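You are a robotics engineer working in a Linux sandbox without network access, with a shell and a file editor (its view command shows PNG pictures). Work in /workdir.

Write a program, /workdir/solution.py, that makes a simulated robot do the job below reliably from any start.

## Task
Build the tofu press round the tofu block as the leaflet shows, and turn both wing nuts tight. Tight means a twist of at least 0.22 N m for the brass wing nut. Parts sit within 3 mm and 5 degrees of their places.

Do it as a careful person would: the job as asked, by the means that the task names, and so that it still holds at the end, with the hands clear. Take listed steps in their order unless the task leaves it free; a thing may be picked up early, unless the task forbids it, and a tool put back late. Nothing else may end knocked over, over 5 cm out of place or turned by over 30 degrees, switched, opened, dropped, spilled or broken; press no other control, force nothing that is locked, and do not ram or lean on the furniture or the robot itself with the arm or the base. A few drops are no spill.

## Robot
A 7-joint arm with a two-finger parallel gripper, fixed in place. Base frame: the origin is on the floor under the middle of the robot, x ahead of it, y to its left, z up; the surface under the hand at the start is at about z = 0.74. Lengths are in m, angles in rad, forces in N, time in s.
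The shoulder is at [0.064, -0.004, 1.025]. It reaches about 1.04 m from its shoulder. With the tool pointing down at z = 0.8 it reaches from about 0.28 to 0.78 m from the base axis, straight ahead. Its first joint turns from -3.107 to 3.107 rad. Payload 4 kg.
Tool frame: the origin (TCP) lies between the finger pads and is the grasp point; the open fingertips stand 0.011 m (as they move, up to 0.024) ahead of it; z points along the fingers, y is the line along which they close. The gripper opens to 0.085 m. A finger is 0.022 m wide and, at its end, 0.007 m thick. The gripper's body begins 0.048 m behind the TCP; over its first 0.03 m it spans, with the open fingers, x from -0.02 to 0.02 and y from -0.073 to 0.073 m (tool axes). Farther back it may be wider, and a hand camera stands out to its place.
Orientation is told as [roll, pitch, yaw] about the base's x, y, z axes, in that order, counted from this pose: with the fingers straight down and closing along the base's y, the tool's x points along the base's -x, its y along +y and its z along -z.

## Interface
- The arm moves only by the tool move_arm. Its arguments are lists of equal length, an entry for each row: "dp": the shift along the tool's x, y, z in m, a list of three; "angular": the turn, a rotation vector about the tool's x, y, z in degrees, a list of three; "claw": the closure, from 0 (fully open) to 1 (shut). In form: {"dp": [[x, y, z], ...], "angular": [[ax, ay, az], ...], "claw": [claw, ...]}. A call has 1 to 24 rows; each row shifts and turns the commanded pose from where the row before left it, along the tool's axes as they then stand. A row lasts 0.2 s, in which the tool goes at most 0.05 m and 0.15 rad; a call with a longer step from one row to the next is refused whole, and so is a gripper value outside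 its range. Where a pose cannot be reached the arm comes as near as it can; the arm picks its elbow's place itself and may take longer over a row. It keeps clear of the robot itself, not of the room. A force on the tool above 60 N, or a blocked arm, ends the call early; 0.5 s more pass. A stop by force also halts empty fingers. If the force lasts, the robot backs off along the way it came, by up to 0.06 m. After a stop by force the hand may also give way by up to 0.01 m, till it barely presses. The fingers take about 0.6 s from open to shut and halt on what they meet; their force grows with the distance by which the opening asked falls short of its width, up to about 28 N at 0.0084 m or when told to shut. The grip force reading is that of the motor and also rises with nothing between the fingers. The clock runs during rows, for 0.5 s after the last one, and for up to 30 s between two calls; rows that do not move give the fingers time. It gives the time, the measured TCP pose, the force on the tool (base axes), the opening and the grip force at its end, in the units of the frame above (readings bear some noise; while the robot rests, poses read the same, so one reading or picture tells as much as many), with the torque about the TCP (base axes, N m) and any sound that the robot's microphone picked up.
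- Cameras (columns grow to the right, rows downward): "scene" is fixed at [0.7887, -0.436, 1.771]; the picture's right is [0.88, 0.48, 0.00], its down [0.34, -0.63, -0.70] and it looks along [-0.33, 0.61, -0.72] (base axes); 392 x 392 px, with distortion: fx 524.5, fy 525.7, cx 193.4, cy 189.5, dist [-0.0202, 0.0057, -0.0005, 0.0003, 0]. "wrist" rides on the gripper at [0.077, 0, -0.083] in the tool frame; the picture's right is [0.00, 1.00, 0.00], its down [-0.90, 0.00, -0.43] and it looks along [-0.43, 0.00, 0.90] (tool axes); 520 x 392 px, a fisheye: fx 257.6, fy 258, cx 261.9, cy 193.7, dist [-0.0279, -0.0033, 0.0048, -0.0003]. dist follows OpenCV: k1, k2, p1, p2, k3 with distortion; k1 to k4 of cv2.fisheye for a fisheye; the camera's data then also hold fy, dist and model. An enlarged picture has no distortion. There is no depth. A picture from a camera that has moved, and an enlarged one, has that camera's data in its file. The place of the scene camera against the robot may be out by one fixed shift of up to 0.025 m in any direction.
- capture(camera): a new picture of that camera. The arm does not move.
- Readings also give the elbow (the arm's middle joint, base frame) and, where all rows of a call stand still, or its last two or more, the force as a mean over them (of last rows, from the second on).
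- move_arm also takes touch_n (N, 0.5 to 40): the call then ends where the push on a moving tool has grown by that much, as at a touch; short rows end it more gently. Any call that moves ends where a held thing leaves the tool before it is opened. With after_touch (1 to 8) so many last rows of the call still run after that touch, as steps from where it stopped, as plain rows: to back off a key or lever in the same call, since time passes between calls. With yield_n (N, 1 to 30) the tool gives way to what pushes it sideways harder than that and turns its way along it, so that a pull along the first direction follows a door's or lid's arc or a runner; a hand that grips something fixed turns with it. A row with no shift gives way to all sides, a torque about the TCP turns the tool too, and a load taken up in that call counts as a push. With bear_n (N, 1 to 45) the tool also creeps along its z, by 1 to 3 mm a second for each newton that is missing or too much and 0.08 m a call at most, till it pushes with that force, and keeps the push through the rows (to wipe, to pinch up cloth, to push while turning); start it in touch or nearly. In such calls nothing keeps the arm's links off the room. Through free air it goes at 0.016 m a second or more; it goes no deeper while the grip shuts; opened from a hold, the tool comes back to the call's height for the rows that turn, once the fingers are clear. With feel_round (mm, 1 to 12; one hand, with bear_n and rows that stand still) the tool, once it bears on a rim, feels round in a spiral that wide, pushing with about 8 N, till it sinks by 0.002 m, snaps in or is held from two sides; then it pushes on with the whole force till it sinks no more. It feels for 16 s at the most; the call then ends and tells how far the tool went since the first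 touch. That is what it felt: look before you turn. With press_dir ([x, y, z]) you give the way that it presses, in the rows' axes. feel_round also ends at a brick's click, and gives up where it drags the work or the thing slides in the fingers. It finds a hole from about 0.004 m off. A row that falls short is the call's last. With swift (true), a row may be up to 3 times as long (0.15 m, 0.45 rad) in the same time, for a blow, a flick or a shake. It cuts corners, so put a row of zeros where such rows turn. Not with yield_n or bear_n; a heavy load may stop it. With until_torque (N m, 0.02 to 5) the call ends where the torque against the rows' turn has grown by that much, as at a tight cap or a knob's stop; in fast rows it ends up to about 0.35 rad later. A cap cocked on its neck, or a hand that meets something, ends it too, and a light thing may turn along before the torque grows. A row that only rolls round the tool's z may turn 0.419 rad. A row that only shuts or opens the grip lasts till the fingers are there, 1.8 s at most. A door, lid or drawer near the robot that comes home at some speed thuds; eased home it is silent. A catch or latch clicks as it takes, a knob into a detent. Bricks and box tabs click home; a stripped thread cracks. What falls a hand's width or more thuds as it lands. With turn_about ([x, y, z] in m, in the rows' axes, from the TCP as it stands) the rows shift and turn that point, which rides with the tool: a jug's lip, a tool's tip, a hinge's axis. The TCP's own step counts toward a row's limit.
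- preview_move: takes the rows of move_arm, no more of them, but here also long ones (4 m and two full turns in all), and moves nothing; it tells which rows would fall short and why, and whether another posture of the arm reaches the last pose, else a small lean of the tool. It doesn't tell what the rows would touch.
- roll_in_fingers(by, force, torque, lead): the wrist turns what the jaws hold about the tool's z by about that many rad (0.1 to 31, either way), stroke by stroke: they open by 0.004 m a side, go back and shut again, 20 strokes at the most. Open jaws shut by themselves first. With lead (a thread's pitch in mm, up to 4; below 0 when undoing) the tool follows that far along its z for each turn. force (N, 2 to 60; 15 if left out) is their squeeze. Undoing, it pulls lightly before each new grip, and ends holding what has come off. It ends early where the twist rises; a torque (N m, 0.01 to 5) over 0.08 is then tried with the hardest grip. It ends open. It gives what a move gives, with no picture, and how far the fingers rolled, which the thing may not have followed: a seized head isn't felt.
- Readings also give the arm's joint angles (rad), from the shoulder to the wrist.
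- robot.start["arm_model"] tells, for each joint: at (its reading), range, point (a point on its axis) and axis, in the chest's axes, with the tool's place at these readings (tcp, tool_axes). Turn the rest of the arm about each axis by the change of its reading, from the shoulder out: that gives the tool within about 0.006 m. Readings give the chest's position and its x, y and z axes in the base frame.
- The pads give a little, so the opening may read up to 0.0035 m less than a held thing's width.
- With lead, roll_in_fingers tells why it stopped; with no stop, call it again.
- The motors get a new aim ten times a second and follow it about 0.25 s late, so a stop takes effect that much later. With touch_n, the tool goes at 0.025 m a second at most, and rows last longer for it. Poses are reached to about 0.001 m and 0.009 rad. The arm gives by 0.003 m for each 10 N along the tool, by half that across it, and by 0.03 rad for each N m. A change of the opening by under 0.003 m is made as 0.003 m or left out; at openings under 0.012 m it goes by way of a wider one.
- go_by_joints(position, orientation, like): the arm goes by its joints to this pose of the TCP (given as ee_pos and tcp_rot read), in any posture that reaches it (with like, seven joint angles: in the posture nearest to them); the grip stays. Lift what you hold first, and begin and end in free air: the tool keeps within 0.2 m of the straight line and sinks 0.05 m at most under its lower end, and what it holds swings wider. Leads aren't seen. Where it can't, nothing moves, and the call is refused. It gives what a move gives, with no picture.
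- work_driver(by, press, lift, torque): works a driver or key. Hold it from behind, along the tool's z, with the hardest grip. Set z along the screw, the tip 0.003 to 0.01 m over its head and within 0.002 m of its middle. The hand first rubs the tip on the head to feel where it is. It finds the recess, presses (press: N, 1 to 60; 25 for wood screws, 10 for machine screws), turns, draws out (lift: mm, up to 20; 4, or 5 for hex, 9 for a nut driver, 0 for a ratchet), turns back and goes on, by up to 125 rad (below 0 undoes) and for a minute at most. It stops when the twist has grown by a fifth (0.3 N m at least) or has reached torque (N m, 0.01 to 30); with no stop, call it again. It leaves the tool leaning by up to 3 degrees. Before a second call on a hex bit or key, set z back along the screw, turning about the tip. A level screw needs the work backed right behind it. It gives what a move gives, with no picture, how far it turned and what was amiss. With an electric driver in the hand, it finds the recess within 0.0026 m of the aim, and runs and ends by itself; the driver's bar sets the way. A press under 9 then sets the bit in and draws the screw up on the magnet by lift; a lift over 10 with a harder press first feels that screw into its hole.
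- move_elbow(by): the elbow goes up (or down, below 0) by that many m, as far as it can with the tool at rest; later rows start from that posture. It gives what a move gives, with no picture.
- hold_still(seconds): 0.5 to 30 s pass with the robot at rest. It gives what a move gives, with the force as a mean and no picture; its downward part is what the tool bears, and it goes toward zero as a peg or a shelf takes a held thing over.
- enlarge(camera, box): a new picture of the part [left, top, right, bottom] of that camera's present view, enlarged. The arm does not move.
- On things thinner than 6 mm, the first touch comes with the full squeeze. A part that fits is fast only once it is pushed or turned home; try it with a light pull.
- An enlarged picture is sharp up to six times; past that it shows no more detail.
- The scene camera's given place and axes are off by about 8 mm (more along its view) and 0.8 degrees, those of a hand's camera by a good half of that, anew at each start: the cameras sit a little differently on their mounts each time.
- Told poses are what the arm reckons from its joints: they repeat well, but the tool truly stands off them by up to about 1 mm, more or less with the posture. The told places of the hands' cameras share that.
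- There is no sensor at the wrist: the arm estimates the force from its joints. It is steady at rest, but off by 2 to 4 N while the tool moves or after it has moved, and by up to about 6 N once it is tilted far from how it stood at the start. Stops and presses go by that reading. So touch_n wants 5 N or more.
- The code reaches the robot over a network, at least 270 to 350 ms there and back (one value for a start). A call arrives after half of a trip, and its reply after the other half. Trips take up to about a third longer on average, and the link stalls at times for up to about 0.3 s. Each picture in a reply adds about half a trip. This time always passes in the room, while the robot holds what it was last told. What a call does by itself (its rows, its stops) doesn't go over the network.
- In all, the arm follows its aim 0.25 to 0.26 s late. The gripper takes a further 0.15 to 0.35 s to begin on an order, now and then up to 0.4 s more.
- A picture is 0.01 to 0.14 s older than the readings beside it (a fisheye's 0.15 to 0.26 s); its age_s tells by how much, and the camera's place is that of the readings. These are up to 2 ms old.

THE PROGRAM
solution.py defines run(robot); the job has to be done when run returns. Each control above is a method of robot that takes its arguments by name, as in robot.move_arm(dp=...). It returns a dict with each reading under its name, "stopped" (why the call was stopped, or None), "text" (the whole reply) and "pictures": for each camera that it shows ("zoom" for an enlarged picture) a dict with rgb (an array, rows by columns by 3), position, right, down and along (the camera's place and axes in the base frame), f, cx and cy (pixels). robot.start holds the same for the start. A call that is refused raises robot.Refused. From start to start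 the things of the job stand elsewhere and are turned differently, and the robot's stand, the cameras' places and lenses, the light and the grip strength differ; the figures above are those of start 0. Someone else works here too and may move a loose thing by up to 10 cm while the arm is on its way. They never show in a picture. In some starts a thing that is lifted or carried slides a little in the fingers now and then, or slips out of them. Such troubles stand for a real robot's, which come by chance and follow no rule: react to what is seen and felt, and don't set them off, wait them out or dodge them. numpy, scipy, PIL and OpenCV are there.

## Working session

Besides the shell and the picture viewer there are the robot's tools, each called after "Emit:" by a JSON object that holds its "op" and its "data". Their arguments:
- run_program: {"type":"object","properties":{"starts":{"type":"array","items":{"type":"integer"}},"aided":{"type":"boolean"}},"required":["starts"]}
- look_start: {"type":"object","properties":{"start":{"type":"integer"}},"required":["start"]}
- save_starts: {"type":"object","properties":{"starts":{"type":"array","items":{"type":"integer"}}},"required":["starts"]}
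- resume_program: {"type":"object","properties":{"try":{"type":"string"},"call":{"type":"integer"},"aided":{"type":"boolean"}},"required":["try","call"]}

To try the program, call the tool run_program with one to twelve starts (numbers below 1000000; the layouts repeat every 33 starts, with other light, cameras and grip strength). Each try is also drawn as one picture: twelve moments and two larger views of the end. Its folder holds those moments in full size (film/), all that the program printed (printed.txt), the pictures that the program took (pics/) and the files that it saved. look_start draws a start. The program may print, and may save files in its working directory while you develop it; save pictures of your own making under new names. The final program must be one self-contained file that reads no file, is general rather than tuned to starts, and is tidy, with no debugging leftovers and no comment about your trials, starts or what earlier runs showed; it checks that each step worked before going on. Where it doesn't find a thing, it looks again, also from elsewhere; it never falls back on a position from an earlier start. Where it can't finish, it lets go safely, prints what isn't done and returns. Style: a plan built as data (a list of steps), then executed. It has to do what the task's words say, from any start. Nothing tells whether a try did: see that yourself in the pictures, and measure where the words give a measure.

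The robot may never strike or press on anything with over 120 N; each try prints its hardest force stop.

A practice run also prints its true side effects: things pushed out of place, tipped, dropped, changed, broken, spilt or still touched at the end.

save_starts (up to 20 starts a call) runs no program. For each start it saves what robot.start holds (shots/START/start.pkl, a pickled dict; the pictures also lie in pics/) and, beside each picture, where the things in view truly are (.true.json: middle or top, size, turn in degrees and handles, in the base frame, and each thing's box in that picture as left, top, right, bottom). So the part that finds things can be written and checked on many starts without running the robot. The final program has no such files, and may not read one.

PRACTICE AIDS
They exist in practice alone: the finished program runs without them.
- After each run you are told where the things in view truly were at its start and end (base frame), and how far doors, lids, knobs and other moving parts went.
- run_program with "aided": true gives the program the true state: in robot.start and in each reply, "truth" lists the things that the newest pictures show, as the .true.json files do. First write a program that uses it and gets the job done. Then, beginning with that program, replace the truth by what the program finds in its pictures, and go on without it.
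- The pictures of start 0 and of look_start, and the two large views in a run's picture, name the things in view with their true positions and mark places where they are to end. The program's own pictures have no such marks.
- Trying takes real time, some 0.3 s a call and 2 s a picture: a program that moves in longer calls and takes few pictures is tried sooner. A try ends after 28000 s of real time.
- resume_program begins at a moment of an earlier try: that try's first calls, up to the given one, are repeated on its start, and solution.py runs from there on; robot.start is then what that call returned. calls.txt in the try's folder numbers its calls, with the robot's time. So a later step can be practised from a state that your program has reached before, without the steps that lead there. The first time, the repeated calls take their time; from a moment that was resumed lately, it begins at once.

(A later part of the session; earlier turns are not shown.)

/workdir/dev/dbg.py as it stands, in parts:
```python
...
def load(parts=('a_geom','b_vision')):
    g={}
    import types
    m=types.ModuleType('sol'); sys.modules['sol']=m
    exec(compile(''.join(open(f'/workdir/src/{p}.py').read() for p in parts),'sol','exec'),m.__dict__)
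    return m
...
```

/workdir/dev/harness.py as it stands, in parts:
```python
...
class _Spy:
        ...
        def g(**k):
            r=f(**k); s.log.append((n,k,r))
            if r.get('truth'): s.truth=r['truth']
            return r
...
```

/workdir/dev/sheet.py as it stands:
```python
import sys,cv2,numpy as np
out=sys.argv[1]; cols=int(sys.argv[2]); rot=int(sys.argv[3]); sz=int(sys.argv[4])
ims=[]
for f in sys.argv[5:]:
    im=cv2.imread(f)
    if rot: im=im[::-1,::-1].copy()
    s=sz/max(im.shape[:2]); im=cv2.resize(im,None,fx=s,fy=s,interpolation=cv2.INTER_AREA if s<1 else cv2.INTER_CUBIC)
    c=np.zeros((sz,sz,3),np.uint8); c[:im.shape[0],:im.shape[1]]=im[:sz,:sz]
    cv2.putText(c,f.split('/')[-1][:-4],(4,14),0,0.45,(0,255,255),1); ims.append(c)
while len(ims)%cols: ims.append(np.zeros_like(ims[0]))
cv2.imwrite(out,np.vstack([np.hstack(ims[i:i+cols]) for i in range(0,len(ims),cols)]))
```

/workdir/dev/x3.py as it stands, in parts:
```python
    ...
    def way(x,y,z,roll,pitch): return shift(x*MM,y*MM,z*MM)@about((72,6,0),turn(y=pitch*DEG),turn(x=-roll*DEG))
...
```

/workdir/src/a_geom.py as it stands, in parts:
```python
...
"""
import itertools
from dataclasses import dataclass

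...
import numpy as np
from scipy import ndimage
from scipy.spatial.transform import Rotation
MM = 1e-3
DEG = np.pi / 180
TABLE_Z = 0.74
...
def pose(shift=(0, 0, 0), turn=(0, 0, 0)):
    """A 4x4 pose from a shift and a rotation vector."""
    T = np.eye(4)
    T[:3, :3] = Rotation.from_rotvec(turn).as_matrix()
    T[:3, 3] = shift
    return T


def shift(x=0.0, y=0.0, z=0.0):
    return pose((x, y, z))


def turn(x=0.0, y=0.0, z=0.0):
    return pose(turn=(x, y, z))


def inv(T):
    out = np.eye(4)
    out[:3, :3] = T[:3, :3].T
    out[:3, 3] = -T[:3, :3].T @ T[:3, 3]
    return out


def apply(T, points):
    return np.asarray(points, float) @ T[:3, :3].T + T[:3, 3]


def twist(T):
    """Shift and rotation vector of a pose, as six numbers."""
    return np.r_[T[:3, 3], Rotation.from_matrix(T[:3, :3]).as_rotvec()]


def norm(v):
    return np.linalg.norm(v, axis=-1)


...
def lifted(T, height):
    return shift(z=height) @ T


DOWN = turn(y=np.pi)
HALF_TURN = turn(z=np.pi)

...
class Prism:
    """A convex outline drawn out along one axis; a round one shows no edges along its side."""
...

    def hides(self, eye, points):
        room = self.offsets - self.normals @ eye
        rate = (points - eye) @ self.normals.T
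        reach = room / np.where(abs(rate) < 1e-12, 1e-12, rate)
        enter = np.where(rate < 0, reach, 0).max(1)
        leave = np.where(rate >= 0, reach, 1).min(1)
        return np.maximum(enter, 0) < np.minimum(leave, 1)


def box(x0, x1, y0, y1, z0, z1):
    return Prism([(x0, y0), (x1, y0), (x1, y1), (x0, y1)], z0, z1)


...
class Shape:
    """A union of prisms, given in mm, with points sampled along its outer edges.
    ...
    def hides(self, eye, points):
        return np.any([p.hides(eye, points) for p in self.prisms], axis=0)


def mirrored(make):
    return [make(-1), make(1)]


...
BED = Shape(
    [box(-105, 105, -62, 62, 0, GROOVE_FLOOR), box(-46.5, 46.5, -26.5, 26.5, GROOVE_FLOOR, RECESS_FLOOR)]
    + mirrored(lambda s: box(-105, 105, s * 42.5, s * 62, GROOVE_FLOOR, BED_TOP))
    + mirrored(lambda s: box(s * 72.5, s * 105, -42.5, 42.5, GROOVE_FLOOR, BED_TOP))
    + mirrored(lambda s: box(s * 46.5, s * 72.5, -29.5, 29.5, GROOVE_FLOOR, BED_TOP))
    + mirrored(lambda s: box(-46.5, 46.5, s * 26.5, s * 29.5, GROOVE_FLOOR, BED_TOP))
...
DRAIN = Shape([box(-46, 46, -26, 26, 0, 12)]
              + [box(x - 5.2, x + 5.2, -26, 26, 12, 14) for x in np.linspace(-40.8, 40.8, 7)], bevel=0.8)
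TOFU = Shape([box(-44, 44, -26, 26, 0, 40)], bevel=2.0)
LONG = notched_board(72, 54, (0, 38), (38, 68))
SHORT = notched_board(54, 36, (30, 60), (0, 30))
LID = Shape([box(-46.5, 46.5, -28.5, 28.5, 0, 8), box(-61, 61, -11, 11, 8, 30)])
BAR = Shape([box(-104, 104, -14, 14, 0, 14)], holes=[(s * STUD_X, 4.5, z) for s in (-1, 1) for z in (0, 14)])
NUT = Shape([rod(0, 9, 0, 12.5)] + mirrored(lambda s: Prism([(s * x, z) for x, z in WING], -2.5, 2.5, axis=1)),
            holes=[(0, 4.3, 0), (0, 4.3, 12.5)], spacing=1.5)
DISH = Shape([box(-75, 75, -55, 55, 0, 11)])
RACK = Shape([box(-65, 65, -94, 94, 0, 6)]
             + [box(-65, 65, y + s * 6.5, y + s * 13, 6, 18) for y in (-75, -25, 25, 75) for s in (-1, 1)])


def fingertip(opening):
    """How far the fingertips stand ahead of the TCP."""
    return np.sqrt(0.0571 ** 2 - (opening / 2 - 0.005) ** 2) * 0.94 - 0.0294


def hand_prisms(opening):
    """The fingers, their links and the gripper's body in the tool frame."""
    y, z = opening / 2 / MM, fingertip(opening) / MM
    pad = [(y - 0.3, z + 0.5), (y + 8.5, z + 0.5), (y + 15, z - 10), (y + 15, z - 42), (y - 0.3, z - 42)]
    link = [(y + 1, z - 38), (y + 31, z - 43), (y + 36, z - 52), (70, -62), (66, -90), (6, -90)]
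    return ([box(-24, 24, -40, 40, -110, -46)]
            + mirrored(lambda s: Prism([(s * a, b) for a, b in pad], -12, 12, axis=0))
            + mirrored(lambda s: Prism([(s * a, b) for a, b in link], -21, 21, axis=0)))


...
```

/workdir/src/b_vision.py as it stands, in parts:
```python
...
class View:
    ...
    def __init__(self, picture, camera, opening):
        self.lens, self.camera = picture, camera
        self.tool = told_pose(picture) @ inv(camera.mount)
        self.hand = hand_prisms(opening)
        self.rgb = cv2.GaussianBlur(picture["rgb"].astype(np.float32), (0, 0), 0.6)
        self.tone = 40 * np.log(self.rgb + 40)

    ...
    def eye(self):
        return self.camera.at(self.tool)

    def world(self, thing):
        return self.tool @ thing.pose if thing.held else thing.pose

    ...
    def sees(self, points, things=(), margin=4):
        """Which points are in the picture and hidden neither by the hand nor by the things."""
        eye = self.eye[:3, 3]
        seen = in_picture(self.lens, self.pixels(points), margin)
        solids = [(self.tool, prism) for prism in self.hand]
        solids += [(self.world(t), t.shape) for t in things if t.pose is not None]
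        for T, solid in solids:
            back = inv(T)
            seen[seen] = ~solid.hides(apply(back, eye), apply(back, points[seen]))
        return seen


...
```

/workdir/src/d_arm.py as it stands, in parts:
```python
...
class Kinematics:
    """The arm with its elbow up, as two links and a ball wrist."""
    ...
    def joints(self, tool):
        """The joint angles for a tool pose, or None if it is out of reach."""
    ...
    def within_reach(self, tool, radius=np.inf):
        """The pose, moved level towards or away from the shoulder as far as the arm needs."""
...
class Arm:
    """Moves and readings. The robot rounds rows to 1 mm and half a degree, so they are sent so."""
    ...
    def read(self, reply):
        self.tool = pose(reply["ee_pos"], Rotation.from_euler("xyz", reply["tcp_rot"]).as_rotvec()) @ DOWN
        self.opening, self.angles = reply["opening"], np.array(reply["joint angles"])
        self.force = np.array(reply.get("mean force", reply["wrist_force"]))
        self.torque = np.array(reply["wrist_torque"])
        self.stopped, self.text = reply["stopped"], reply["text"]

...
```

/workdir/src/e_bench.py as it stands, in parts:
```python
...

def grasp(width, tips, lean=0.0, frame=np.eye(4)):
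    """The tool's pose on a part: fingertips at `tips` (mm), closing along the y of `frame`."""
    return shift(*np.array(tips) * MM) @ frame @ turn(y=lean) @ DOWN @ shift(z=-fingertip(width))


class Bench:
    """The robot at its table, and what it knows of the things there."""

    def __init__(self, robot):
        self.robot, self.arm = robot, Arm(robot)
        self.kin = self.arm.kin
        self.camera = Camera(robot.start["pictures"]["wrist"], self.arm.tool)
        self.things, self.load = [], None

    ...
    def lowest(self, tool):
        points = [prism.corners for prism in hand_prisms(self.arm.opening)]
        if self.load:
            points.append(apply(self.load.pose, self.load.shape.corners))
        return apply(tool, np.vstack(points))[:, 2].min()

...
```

View /workdir/out/a.png

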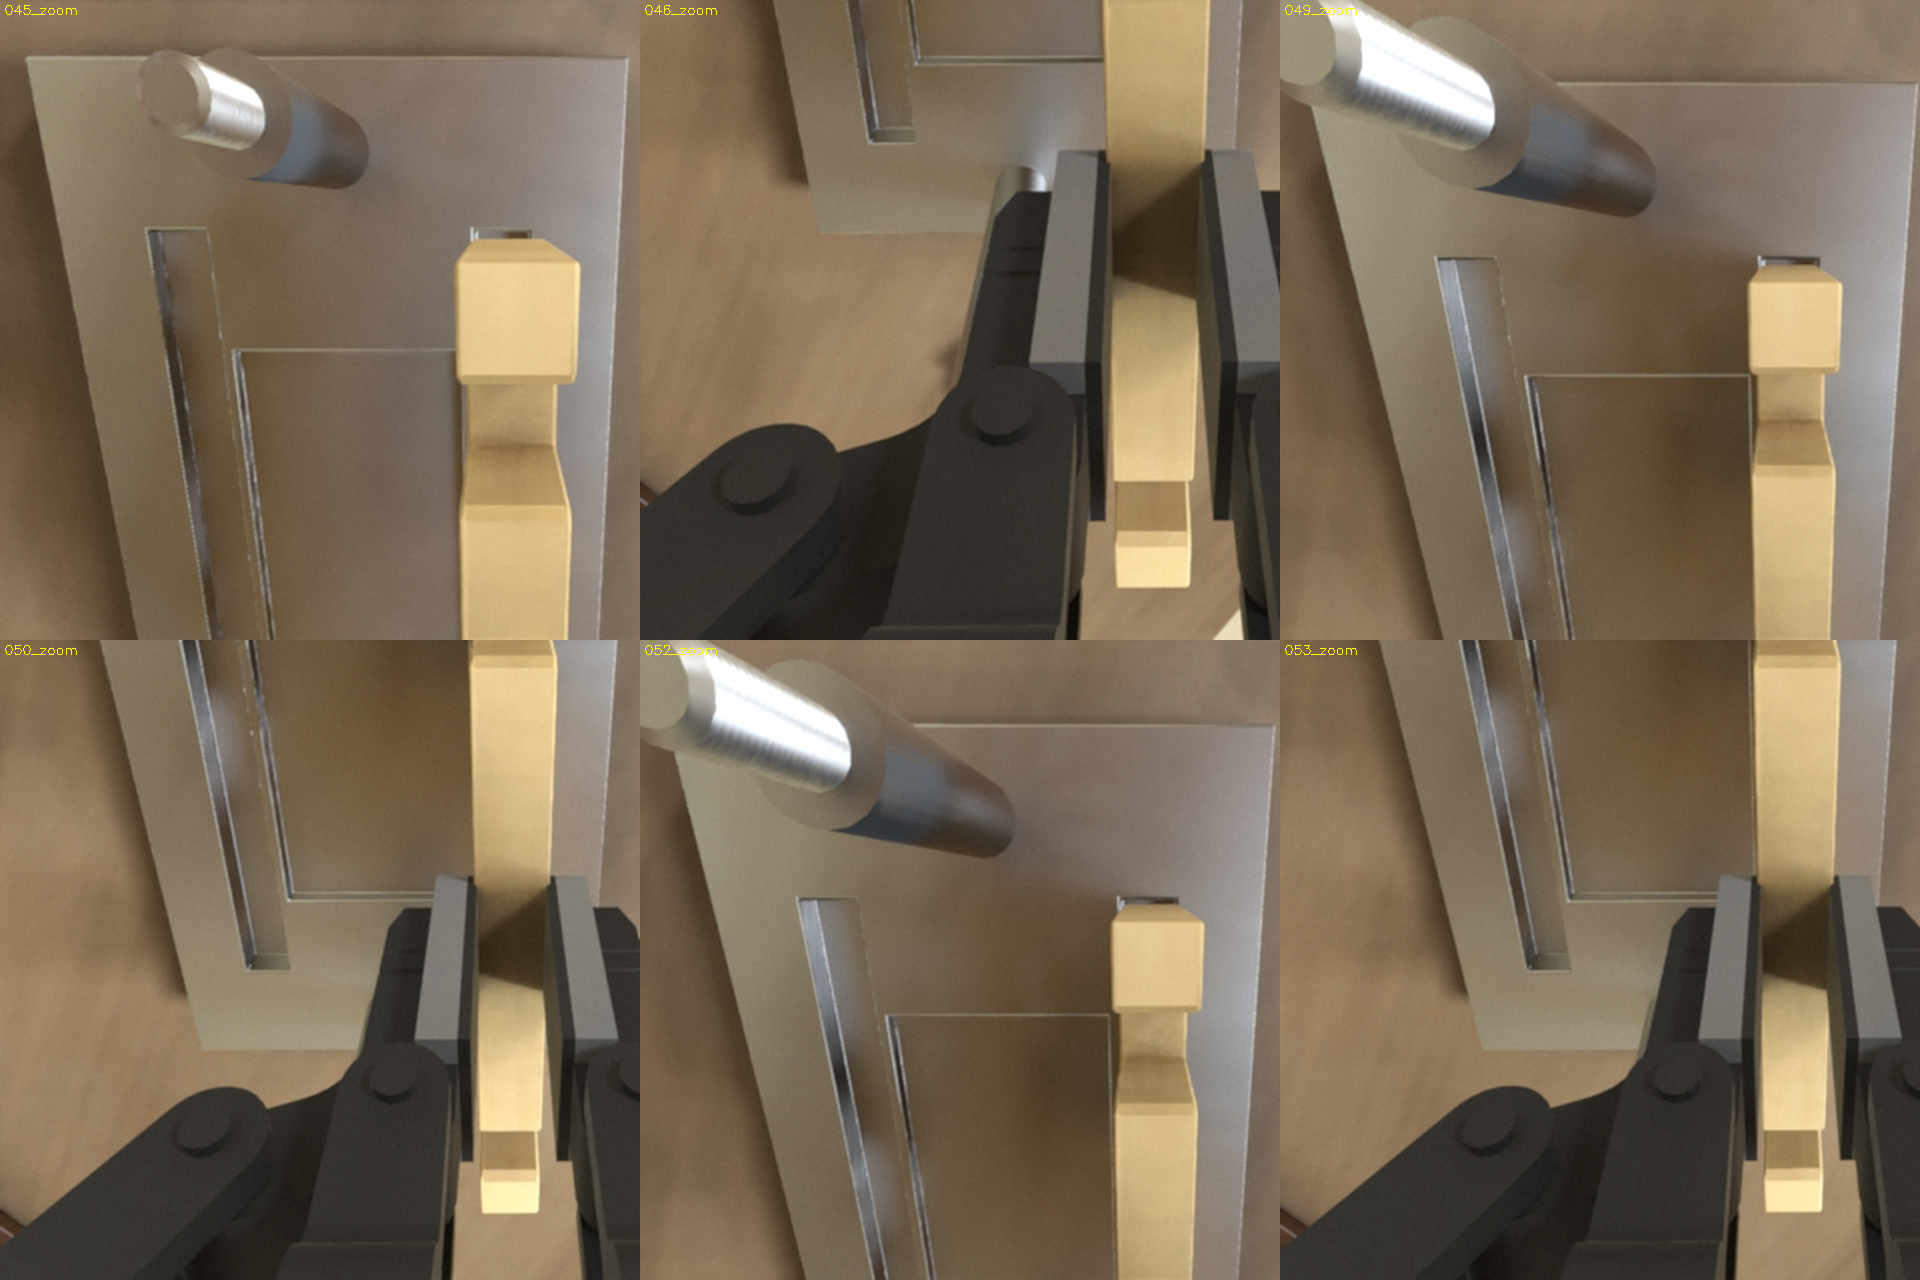

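```bash
cd /workdir && python3 - <<'EOF'
import json,glob,numpy as np
for i in range(33):
    T={}
    for f in glob.glob(f'shots/{i}/pics/*.true.json'):
        d=json.load(open(f)); d=d if isinstance(d,list) else d.get('things',d)
        for t in d: T[(t['name'],tuple(t.get('centre',t.get('middle'))))]=t
    out=[]
    for (n,c),t in T.items():
        if n in('leaflet',) or 'milk' in n or 'bottle' in n or not any(k in n for k in('board','nut','bed','tofu','lid','bar')): out.append(f"{n[:7]} {c[0]:.2f},{c[1]:.2f} r{np.hypot(c[0]-.06,c[1]):.2f} y{t['yaw']:.0f}")
    print(i,len(T),'; '.join(out))
EOF
```

```text
0 12 
1 12 
2 14 leaflet 0.79,0.06 r0.74 y-91
3 14 leaflet 0.76,0.31 r0.76 y-90
4 12 
5 12 
6 12 
7 11 
8 12 
9 11 
10 12 
11 11 
12 11 
13 11 
14 12 
15 12 
16 12 
17 12 
18 12 
19 13 
20 13 
21 12 
22 12 
23 12 
24 11 
25 12 
26 12 
27 12 
28 13 
29 12 
30 12 
31 12 
32 12 
```

```bash
cd /workdir && python3 dev/sheet.py out/a.png 6 0 330 $(for i in 0 1 3 5 7 9 10 11 13 15 16 19 21 22 24 27 31 32; do ls shots/$i/pics/*scene.png; done)
```

```text
(no output)
```

View /workdir/out/a.png

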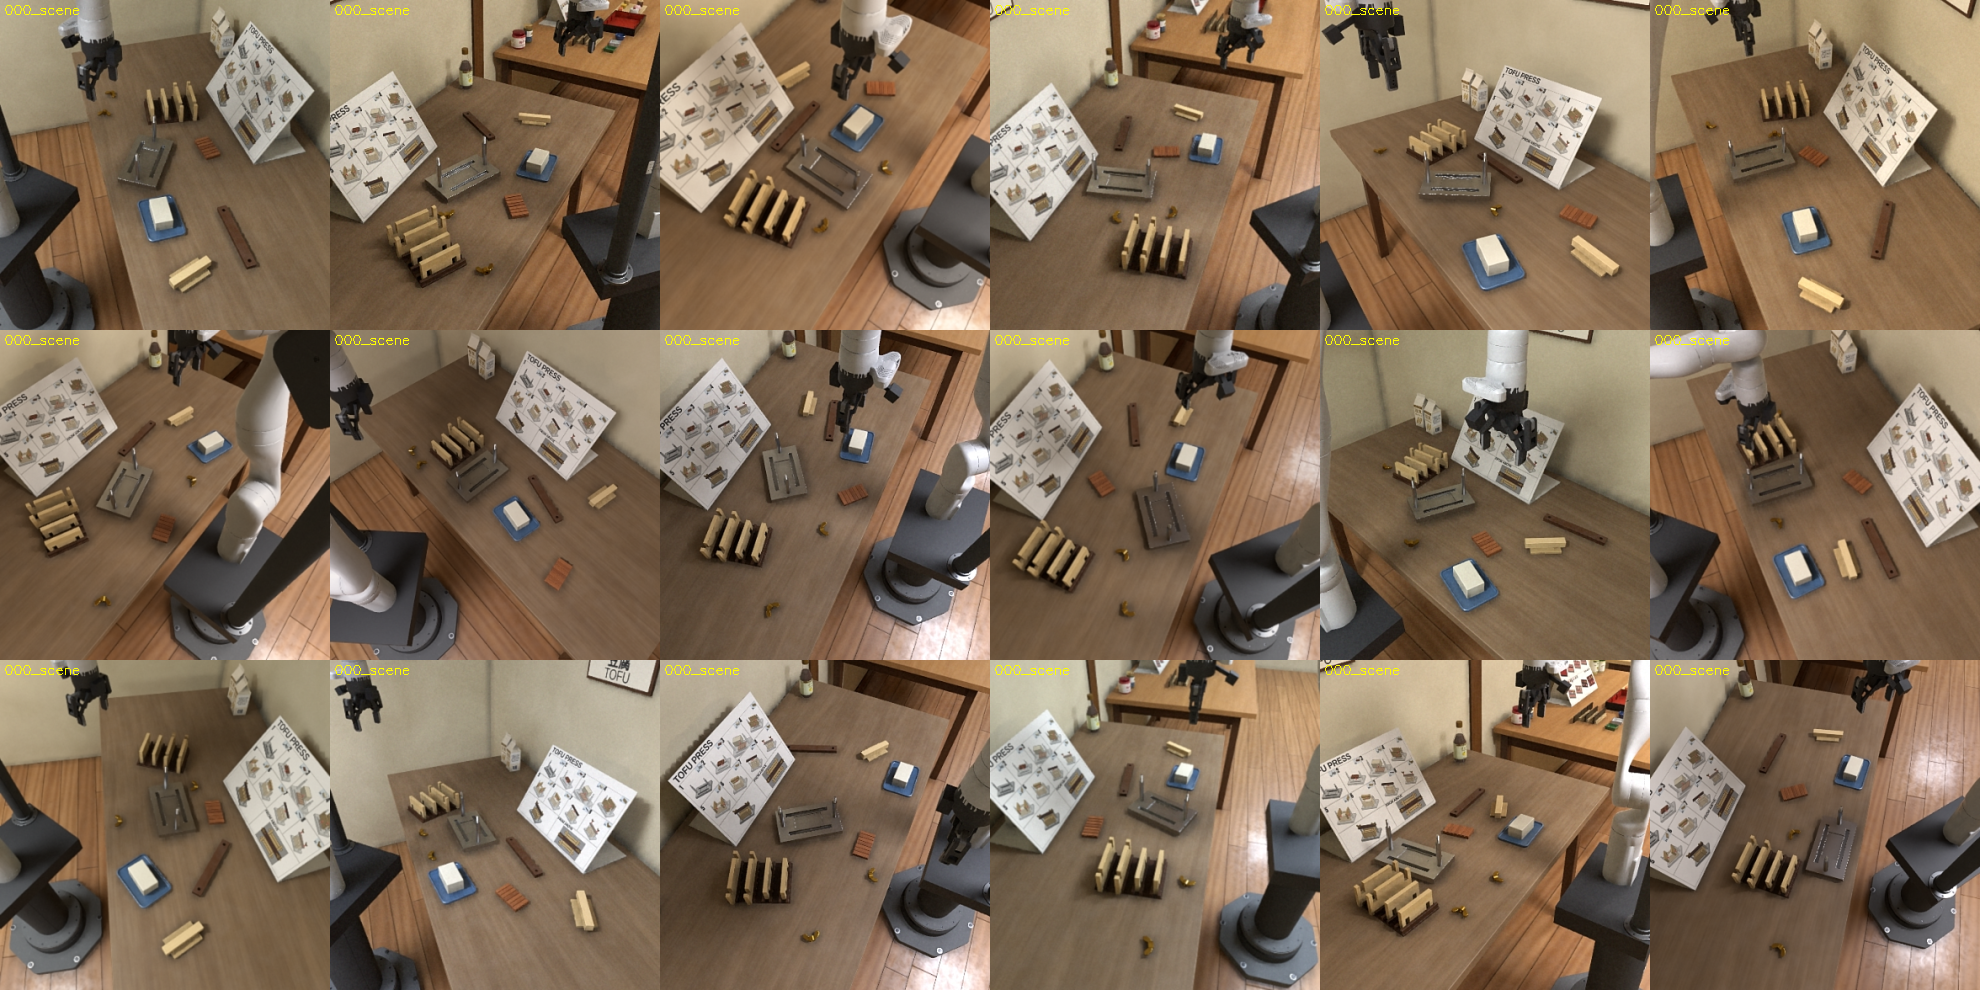

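```bash
cd /workdir && python3 - <<'EOF'
s=open('src/a_geom.py').read()
a=s.index("def hand_prisms(opening)")
s=s[:a]+'''class Hand:
    """The fingers, their links, the gripper's body and its cameras, in the tool frame."""

    def __init__(self, opening):
        y, z = opening / 2 / MM, fingertip(opening) / MM
        pad = [(y, z), (y + 7.5, z), (y + 13, z - 14), (y + 14, z - 44), (y, z - 38)]
        link = [(y + 1, z - 38), (y + 28, z - 43), (y + 34, z - 51), (57 + y / 3, -66), (57, -90), (6, -90)]
        self.fingers = (mirrored(lambda s: Prism([(s * a, b) for a, b in pad], -11, 11, axis=0))
                        + mirrored(lambda s: Prism([(s * a, b) for a, b in link], -16, 16, axis=0))
                        + [box(-22, 22, -40, 40, -110, -47)])
        self.prisms = self.fingers + [box(56, 104, -20, 20, -119, -74), box(26, 95, -53, 53, -180, -125),
                                      box(-66, -31, -22, 22, -139, -76), box(-44, 44, -44, 44, -330, -100)]
        self.corners = np.vstack([p.corners for p in self.prisms])
        self.points = np.vstack([np.linspace(a, b, 5) for p in self.prisms for a, b, *_ in p.edges])

    def distance(self, points):
        return np.min([p.distance(points) for p in self.prisms], axis=0)


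@functools.lru_cache(maxsize=None)
def hand_of_width(millimetres):
    return Hand(millimetres * MM)


def hand(opening):
    return hand_of_width(round(opening / MM))


@dataclass(eq=False)
class Thing:
    """Something with a known shape; while it is held, its pose is in the tool frame."""
    name: str
    shape: Shape
    pose: np.ndarray = None
    held: bool = False
    placed: bool = False
    kind: "Kind" = None
'''
s=s.replace("import itertools\n","import functools\nimport itertools\n")
s=s.replace('''    def hides(self, eye, points):
        room = self.offsets - self.normals @ eye
''','''    def hides(self, eye, points, grown=0.0):
        room = self.offsets + grown - self.normals @ eye
''')
s=s.replace('''    def hides(self, eye, points):
        return np.any([p.hides(eye, points) for''','''    def hides(self, eye, points, grown=0.0):
        return np.any([p.hides(eye, points, grown) for''')
s=s.replace('''

def fingertip(''','''
LEAFLET = Shape([Prism([(-97, 0), (97, 0), (97, 265)], -210, 210, axis=0)], spacing=8.0)


def fingertip(''').replace("for s in (-1, 1)])\n\nLEAFLET","for s in (-1, 1)])\nLEAFLET")
s=s.replace("DOWN = turn(y=np.pi)\n","SAME = np.eye(4)\nDOWN = turn(y=np.pi)\n")
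open('src/a_geom.py','w').write(s)
s=open('src/b_vision.py').read()
s=s.replace("self.hand = hand_prisms(opening)","self.hand = hand(opening).fingers")
s=s.replace("solids = [(self.tool, prism) for prism in self.hand]","solids = [(self.tool, prism, 1.5 * MM) for prism in self.hand]").replace("solids += [(self.world(t), t.shape) for","solids += [(self.world(t), t.shape, 0.0) for").replace("for T, solid in solids:","for T, solid, grown in solids:").replace("apply(back, points[seen]))","apply(back, points[seen]), grown)")
open('src/b_vision.py','w').write(s)
s=open('src/e_bench.py').read()
s=s.replace("points = [prism.corners for prism in hand_prisms(self.arm.opening)]","points = [hand(self.arm.opening).corners]")
a=s.index("def grasp("); b=s.index("class Bench")
s=s[:a]+s[b:]
open('src/e_bench.py','w').write(s)
EOF
cat > src/a_kinds.py <<'EOF'


# ---------------------------------------------------------------- the parts and how they can be held

@dataclass(frozen=True, eq=False)
class Grip:
    """The tool's pose on a part, the part's width there, and how ill that grip suits it."""
    tool: np.ndarray
    width: float
    cost: float = 0.0


def grips_from_above(width, tips, offset=0, lean=0, axes=SAME, cost=0.0):
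    """Both grips with the fingertips `tips` mm over the underside, moved and leant towards the camera."""
    return [Grip(side @ axes @ shift(-offset * MM, 0, tips * MM) @ turn(y=-lean * DEG) @ DOWN
                 @ shift(z=-fingertip(width * MM)), width * MM, cost) for side in (SAME, HALF_TURN)]


def grips_all_round(low, high, axis, centre):
    """Grips on two opposite faces of a box (mm), from every side, that have enough of the pads on them."""
    low, high, centre = np.array(low) * MM, np.array(high) * MM, np.array(centre) * MM
    width, flat = (high - low)[axis], [k for k in range(3) if k != axis]
    axes = (turn(z=np.pi / 2), SAME, turn(x=np.pi / 2))[axis]
    pad = np.array(list(itertools.product(np.arange(-10, 11), [0], np.arange(-35, 0)))) * MM + [0, 0, 0.5 * MM]
    needed = min(150, 0.8 * np.prod((high - low)[flat]) / MM ** 2)
    grips = []
    for angle, side in itertools.product(np.arange(0, 360, 10) * DEG, (SAME, HALF_TURN)):
        frame = pose((low + high) / 2) @ axes @ turn(y=angle) @ side
        reach = (high - low)[flat] @ abs(frame[flat, 2]) / 2
        for depth, aside in itertools.product((8, 11, 15, 20, 27, 36), (-6, 0, 6)):
            tips = frame @ shift(aside * MM, 0, depth * MM - reach)
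            points = apply(tips, pad)[:, flat]
            touching = points[((points > low[flat]) & (points < high[flat])).all(1)]
            if len(touching) >= needed:
                cost = 2 * needed / len(touching) + norm(touching.mean(0) - centre[flat]) / (25 * MM)
                grips.append(Grip(tips @ shift(z=-fingertip(width)), width, cost))
    return grips


@dataclass(frozen=True, eq=False)
class Kind:
    """A sort of thing: `grips` serve to fit it, `pinches` (boxes and axes) to move or turn it over."""
    name: str
    shape: Shape
    count: int = 1
    grips: tuple = ()
    pinches: tuple = ()
    rests: tuple = (SAME,)
    squeeze: float = np.inf

    @functools.cached_property
    def handling(self):
        grips = [g for pinch in self.pinches for g in grips_all_round(*pinch, self.shape.middle / MM)]
        return sorted(grips, key=lambda g: g.cost)

    def resting(self, rest, x, y, yaw):
        """The pose with its middle over x, y, lying on the table in that way."""
        T = turn(z=yaw) @ rest @ pose(-self.shape.middle)
        return shift(x, y, TABLE_Z - apply(T, self.shape.points)[:, 2].min()) @ T


ON_FACE, ON_END, OVER = turn(x=np.pi / 2), turn(y=np.pi / 2), turn(x=np.pi)
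QUARTER_TURN = turn(z=np.pi / 2)

PRESS_BED = Kind("press bed", BED)
DRAIN_BOARD = Kind("drain board", DRAIN, grips=grips_from_above(52, 6, 8, -12),
                   pinches=[((-46, -26, 0), (46, 26, 14), 1)], rests=(SAME, ON_END, OVER))
TOFU_BLOCK = Kind("tofu", TOFU, grips=grips_from_above(52, 7), squeeze=5 * MM,
                  pinches=[((-44, -26, 0), (44, 26, 40), 1)])
LONG_BOARD = Kind("long board", LONG, 2, grips_from_above(12, 61, 9),
                  [((-47, -6, 0), (47, 6, 68), 1), ((-47, -6, 0), (47, 6, 68), 2)],
                  (SAME, ON_END, ON_FACE, OVER))
SHORT_BOARD = Kind("short board", SHORT, 2, grips_from_above(12, 53.5, 15, 12),
                   [((-54, -6, 30), (54, 6, 60), 1), ((-29, -6, 0), (29, 6, 60), 2)],
                   (SAME, ON_END, ON_FACE, OVER))
PRESS_LID = Kind("lid", LID, grips=grips_from_above(22, 12),
                 pinches=[((-61, -11, 8), (61, 11, 30), 1), ((-46, -28.5, 0), (46, 28.5, 8), 1)])
CROSS_BAR = Kind("cross bar", BAR, grips=grips_from_above(28, 3),
                 pinches=[((-104, -14, 0), (104, 14, 14), 1)])
WING_NUT = Kind("wing nut", NUT, 2, grips_from_above(46, 9, axes=QUARTER_TURN),
                [((-23, -2.5, 14.3), (23, 2.5, 23), 0)], (SAME, ON_FACE, OVER))
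EOF
cat > src/f_plan.py <<'EOF'


# ---------------------------------------------------------------- choosing grips

ROOM = 9 * MM
HOVER = 0.06


def gap(hand_shape, tool, things):
    """The least distance of the hand from the table and from the things, given as (shape, pose)."""
    points = apply(tool, hand_shape.points)
    least = points[:, 2].min() - TABLE_Z
    for shape, T in things:
        local = apply(inv(T), points)
        if np.maximum(shape.low - local, local - shape.high).max(1).min() < 0.04:
            least = min(least, shape.distance(local).min(),
                        hand_shape.distance(apply(inv(tool) @ T, shape.points)).min())
    return least


class Planner:
    """Finds grips that take a part to its place, by way of the table where no single grip does."""

    def __init__(self, bench, part):
        self.kin, self.kind = bench.kin, part.kind
        self.others = [(t.shape, t.pose) for t in bench.things if t is not part and t.pose is not None]

    def effort(self, tool):
        """How awkward a pose is for the arm; infinite if it, or the way up from it, is out of reach."""
        q = self.kin.joints(tool) if tool[2, 2] < -np.cos(53 * DEG) else None
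        above = lifted(tool, HOVER + 0.02)
        if q is None or norm(twist(inv(above) @ self.kin.within_reach(above))) > 0.025:
            return np.inf
        if self.kin.joints(self.kin.within_reach(lifted(tool, 0.16))) is None:
            return np.inf
        return (q[6] / 2.6) ** 4 + (q[4] / 1.5) ** 2 + (q[5] / 1.9) ** 6 + (0.3 / q[3]) ** 2

    def cost(self, grip, T):
        """The effort of gripping the part, lying at T, in that way; infinite if there is no room."""
        tool = T @ grip.tool
        if abs(tool[2, 1]) > np.sin(25 * DEG) or tool[2, 2] > -0.6:
            return np.inf
        closed, opened = hand(grip.width + 2 * MM), hand(min(grip.width + 2 * ROOM, Arm.WIDEST))
        if apply(tool, closed.corners)[:, 2].min() < TABLE_Z + 1.5 * MM:
            return np.inf
        effort = self.effort(tool)
        if effort < np.inf and (gap(opened, tool, self.others) < 1.5 * MM
                                or gap(closed, tool, [(self.kind.shape, T)]) < 0):
            return np.inf
        return effort

    def direct(self, T, targets):
        """The best grip and target for fitting the part that lies at T, or None."""
        options = [(grip.cost + self.cost(grip, T) + self.effort(target @ grip.tool), k, grip)
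                   for grip in self.kind.grips for k, target in enumerate(targets)]
        cost, k, grip = min(options, key=lambda option: option[0])
        return (grip, k) if cost < np.inf else None

    def free_spots(self):
        """Places on the table, between the things, that are easy to reach and have the most room."""
        points = np.vstack([apply(T, shape.points)[::3, :2] for shape, T in self.others])
        radius, angle = np.meshgrid(np.arange(0.34, 0.6, 0.02), np.arange(-np.pi, np.pi, 0.04))
        spots = self.kin.shoulder[:2] + np.c_[(radius * np.cos(angle)).ravel(), (radius * np.sin(angle)).ravel()]
        rim = ConvexHull(points).equations
        room = np.minimum(KDTree(points).query(spots)[0], 0.04 - (spots @ rim[:, :2].T + rim[:, 2]).max(1))
        for shape, T in self.others:
            room[shape.distance(apply(inv(T), np.c_[spots, np.full(len(spots), TABLE_Z + 0.006)])) < 0] = 0
        chosen = []
        for k in np.argsort(-room):
            if room[k] > 0.04 and all(norm(spots[k] - other) > 0.08 for other in chosen):
                chosen.append(spots[k])
        return chosen[:4]

    def placements(self):
        for rest, spot, yaw in itertools.product(self.kind.rests, self.free_spots(), np.arange(12) * 30 * DEG):
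            T = self.kind.resting(rest, *spot, yaw)
            points = apply(T, self.kind.shape.points)
            if all(shape.distance(apply(inv(other), points)).min() > 0.015 for shape, other in self.others):
                yield T

    def detour(self, start, targets):
        """The first move (grip, resting pose) of the shortest way to a pose from which it can be fitted."""
        poses = [start] + list(self.placements())
        cost = functools.lru_cache(maxsize=None)(lambda grip, k: self.cost(grip, poses[k]))
        tools = np.array([grip.tool for grip in self.kind.handling])
        downward = [(T @ tools)[:, 2, 2] < -0.6 for T in poses]

        def link(a, b):
            best = (np.inf, None)
            for n in np.flatnonzero(downward[a] & downward[b]):
                grip = self.kind.handling[n]
                if grip.cost >= best[0]:
                    break
                if cost(grip, a) < np.inf and grip.cost + cost(grip, a) + cost(grip, b) < best[0]:
                    best = (grip.cost + cost(grip, a) + cost(grip, b), grip)
            return best

        ready = [k for k in range(1, len(poses)) if self.direct(poses[k], targets)]
        left = [k for k in range(1, len(poses)) if k not in ready]
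        for _ in range(4):
            (effort, grip), k = min(((link(0, k), k) for k in ready), key=lambda option: option[0][0],
                                    default=((np.inf, None), 0))
            if grip:
                return grip, poses[k]
            ready = [k for k in left if any(link(k, goal)[1] for goal in ready[::3])]
            left = [k for k in left if k not in ready]
        return None
EOF
sed -i 's/^from scipy import ndimage$/from scipy import ndimage\nfrom scipy.spatial import ConvexHull, KDTree/' src/a_geom.py
cat > dev/t5.py <<'EOF'
import sys; sys.path.insert(0,'dev')
from dbg import *
import time,types
S=load(('a_geom','a_kinds','b_vision','d_arm','e_bench','f_plan')); globals().update({k:v for k,v in S.__dict__.items() if not k.startswith('__')})
K={'steel press bed':PRESS_BED,'slatted drain board':DRAIN_BOARD,'firm tofu block':TOFU_BLOCK,'long side board':LONG_BOARD,'short end board':SHORT_BOARD,'press lid':PRESS_LID,'dark cross bar':CROSS_BAR,'brass wing nut':WING_NUT,'board rack':Kind('rack',RACK),'blue tofu dish':Kind('dish',DISH),'leaflet':Kind('leaflet',LEAFLET)}
def layout(i):
    T={}
    for f in glob.glob(f'shots/{i}/pics/*.true.json'):
        d=json.load(open(f)); d=d if isinstance(d,list) else d.get('things',d)
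        for t in d: T[(t['name'],tuple(t['centre']))]=t
    out=[]
    for t in T.values():
        if t['name'] in K:
            k=K[t['name']]; out.append(Thing(k.name,k.shape,shift(*t['centre'])@turn(z=t['yaw']*DEG)@turn(x=t.get('tilt',0)*DEG)@pose(-k.shape.middle),kind=k))
            if k is not WING_NUT: out[-1].pose[2,3]=t['foot_top_z'][0]
    return out
PL={DRAIN_BOARD:[shift(z=.02)],TOFU_BLOCK:[shift(z=.034)],LONG_BOARD:[shift(0,s*.036,.014) for s in(1,-1)],SHORT_BOARD:[shift(s*.054,0,.022)@QUARTER_TURN for s in (1,-1)],PRESS_LID:[shift(z=.074)],CROSS_BAR:[shift(z=.104)],WING_NUT:[shift(s*.088,0,.13) for s in (1,-1)]}
if __name__=='__main__':
  t0=time.time(); print({k.name:len(k.handling) for k in PL},time.time()-t0)
  for i in range(33):
    st=pickle.load(open(f'shots/{i}/start.pkl','rb')); b=types.SimpleNamespace(kin=Kinematics(st),things=layout(i)); bed=[t for t in b.things if t.kind is PRESS_BED][0]; out=[]
    for k in PL:
        parts=sorted([t for t in b.things if t.kind is k],key=lambda t:norm(t.pose[:2,3]))
        for p,P in zip(parts,PL[k]):
            t0=time.time(); tg=[bed.pose@P@turn(z=a) for a in np.arange(0,2*np.pi,np.pi/(6 if k is WING_NUT else 1))]; pl=Planner(b,p); s=''
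            if all(pl.effort(t@g.tool)==np.inf for t in tg for g in k.grips): out.append(k.name+' TARGET'); continue
            for n in range(4):
                if pl.direct(p.pose,tg): break
                d=pl.detour(p.pose,tg)
                if not d: s+=' FAIL'; break
                s+=' [%.0f>%.0f c%.1f]'%(np.arccos(-(p.pose@d[0].tool)[2,2])/DEG,np.arccos(-(d[1]@d[0].tool)[2,2])/DEG,d[0].cost); p.pose=d[1]
            if s: out.append(k.name[:5]+s+' %.0fs'%(time.time()-t0))
            p.pose=tg[0]
    print(i,'; '.join(out),flush=True)
EOF
timeout 550 python3 dev/t5.py
```

```text
{'drain board': 476, 'tofu': 744, 'long board': 1224, 'short board': 1216, 'lid': 768, 'cross bar': 188, 'wing nut': 1296} 0.5164210796356201
0 long  [10>10 c1.3] 3s; long  [20>20 c1.6] 3s; wing  [0>0 c1.8] [40>50 c2.0] 23s; wing  [0>0 c1.8] [40>50 c2.0] 24s
1 wing  [50>40 c2.1] 5s; wing  [10>10 c1.9] [40>50 c2.0] 14s
2 wing  [40>50 c2.0] 3s; wing  [40>50 c2.0] 4s
3 wing  [0>0 c1.8] [40>50 c2.0] 7s; wing  [50>40 c2.1] 6s
4 drain [0>nan c1.4] 1s; wing  [0>0 c1.8] [40>50 c2.0] 5s; wing  [0>0 c1.8] [40>50 c2.0] 5s
5 cross FAIL 0s; wing nut TARGET; wing  [0>0 c1.8] [40>50 c2.0] 10s
6 wing  [0>0 c1.8] [40>50 c2.0] 36s; wing  FAIL 2s
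7 long  [20>20 c1.6] 2s; long  [50>50 c2.0] 1s; wing  [40>50 c2.0] 3s; wing  FAIL 0s
8 wing  [40>50 c2.0] 7s; wing  [nan>0 c1.8] [40>50 c2.0] 17s
9 long  [10>10 c1.3] 3s; wing  FAIL 0s; wing  FAIL 0s
10 drain FAIL 2s; wing  [0>0 c1.8] [40>50 c2.0] 14s; wing  [40>50 c2.0] 5s
11 lid [20>20 c1.2] 1s; wing  [0>0 c1.8] [40>50 c2.0] 8s; wing  FAIL 0s
12 wing  [40>50 c2.0] 6s; wing  FAIL 0s
13 long  [20>20 c1.6] 4s; wing  [0>0 c1.8] [40>50 c2.0] 18s; wing  FAIL 0s
14 wing  [0>0 c1.8] [40>50 c2.0] 36s; wing  [50>40 c2.1] 4s
15 long  [30>30 c1.8] 4s; wing  [40>50 c2.0] 7s; wing  [nan>0 c1.8] [40>50 c2.0] 16s
16 cross [10>10 c1.7] 1s; wing  [0>0 c1.8] [40>50 c2.0] 12s; wing  [10>10 c1.9] [40>50 c2.0] 14s
17 wing  [40>50 c2.0] 2s; wing  [0>nan c1.8] [40>50 c2.0] 7s
18 wing  [40>50 c2.0] 5s; wing  [nan>0 c1.8] [40>50 c2.0] 14s
19 wing  [0>0 c1.8] [40>50 c2.0] 10s; wing  [30>30 c1.9] [40>50 c2.0] 8s
20 wing  [0>0 c1.8] [40>50 c2.0] 22s; wing  [0>0 c1.8] [40>50 c2.0] 33s
21 long  [10>10 c1.3] 3s; wing  FAIL 10s; wing  FAIL 10s
22 lid FAIL 0s; wing  [0>0 c1.8] [50>40 c2.1] 22s; wing  FAIL 7s
23 wing  [40>50 c2.0] 3s; wing  [40>50 c2.0] 2s
24 long  [20>20 c1.6] 5s; long  FAIL 7s; wing  [0>0 c1.8] [40>50 c2.0] 11s; wing  FAIL 0s
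25 wing  [0>0 c1.8] [40>50 c2.0] 11s; wing  [40>50 c2.0] 7s
26 wing  [40>50 c2.0] 4s; wing  [50>40 c2.1] 2s/workdir/dev/t5.py:31: RuntimeWarning: invalid value encountered in arccos
  s+=' [%.0f>%.0f c%.1f]'%(np.arccos(-(p.pose@d[0].tool)[2,2])/DEG,np.arccos(-(d[1]@d[0].tool)[2,2])/DEG,d[0].cost); p.pose=d[1]
```

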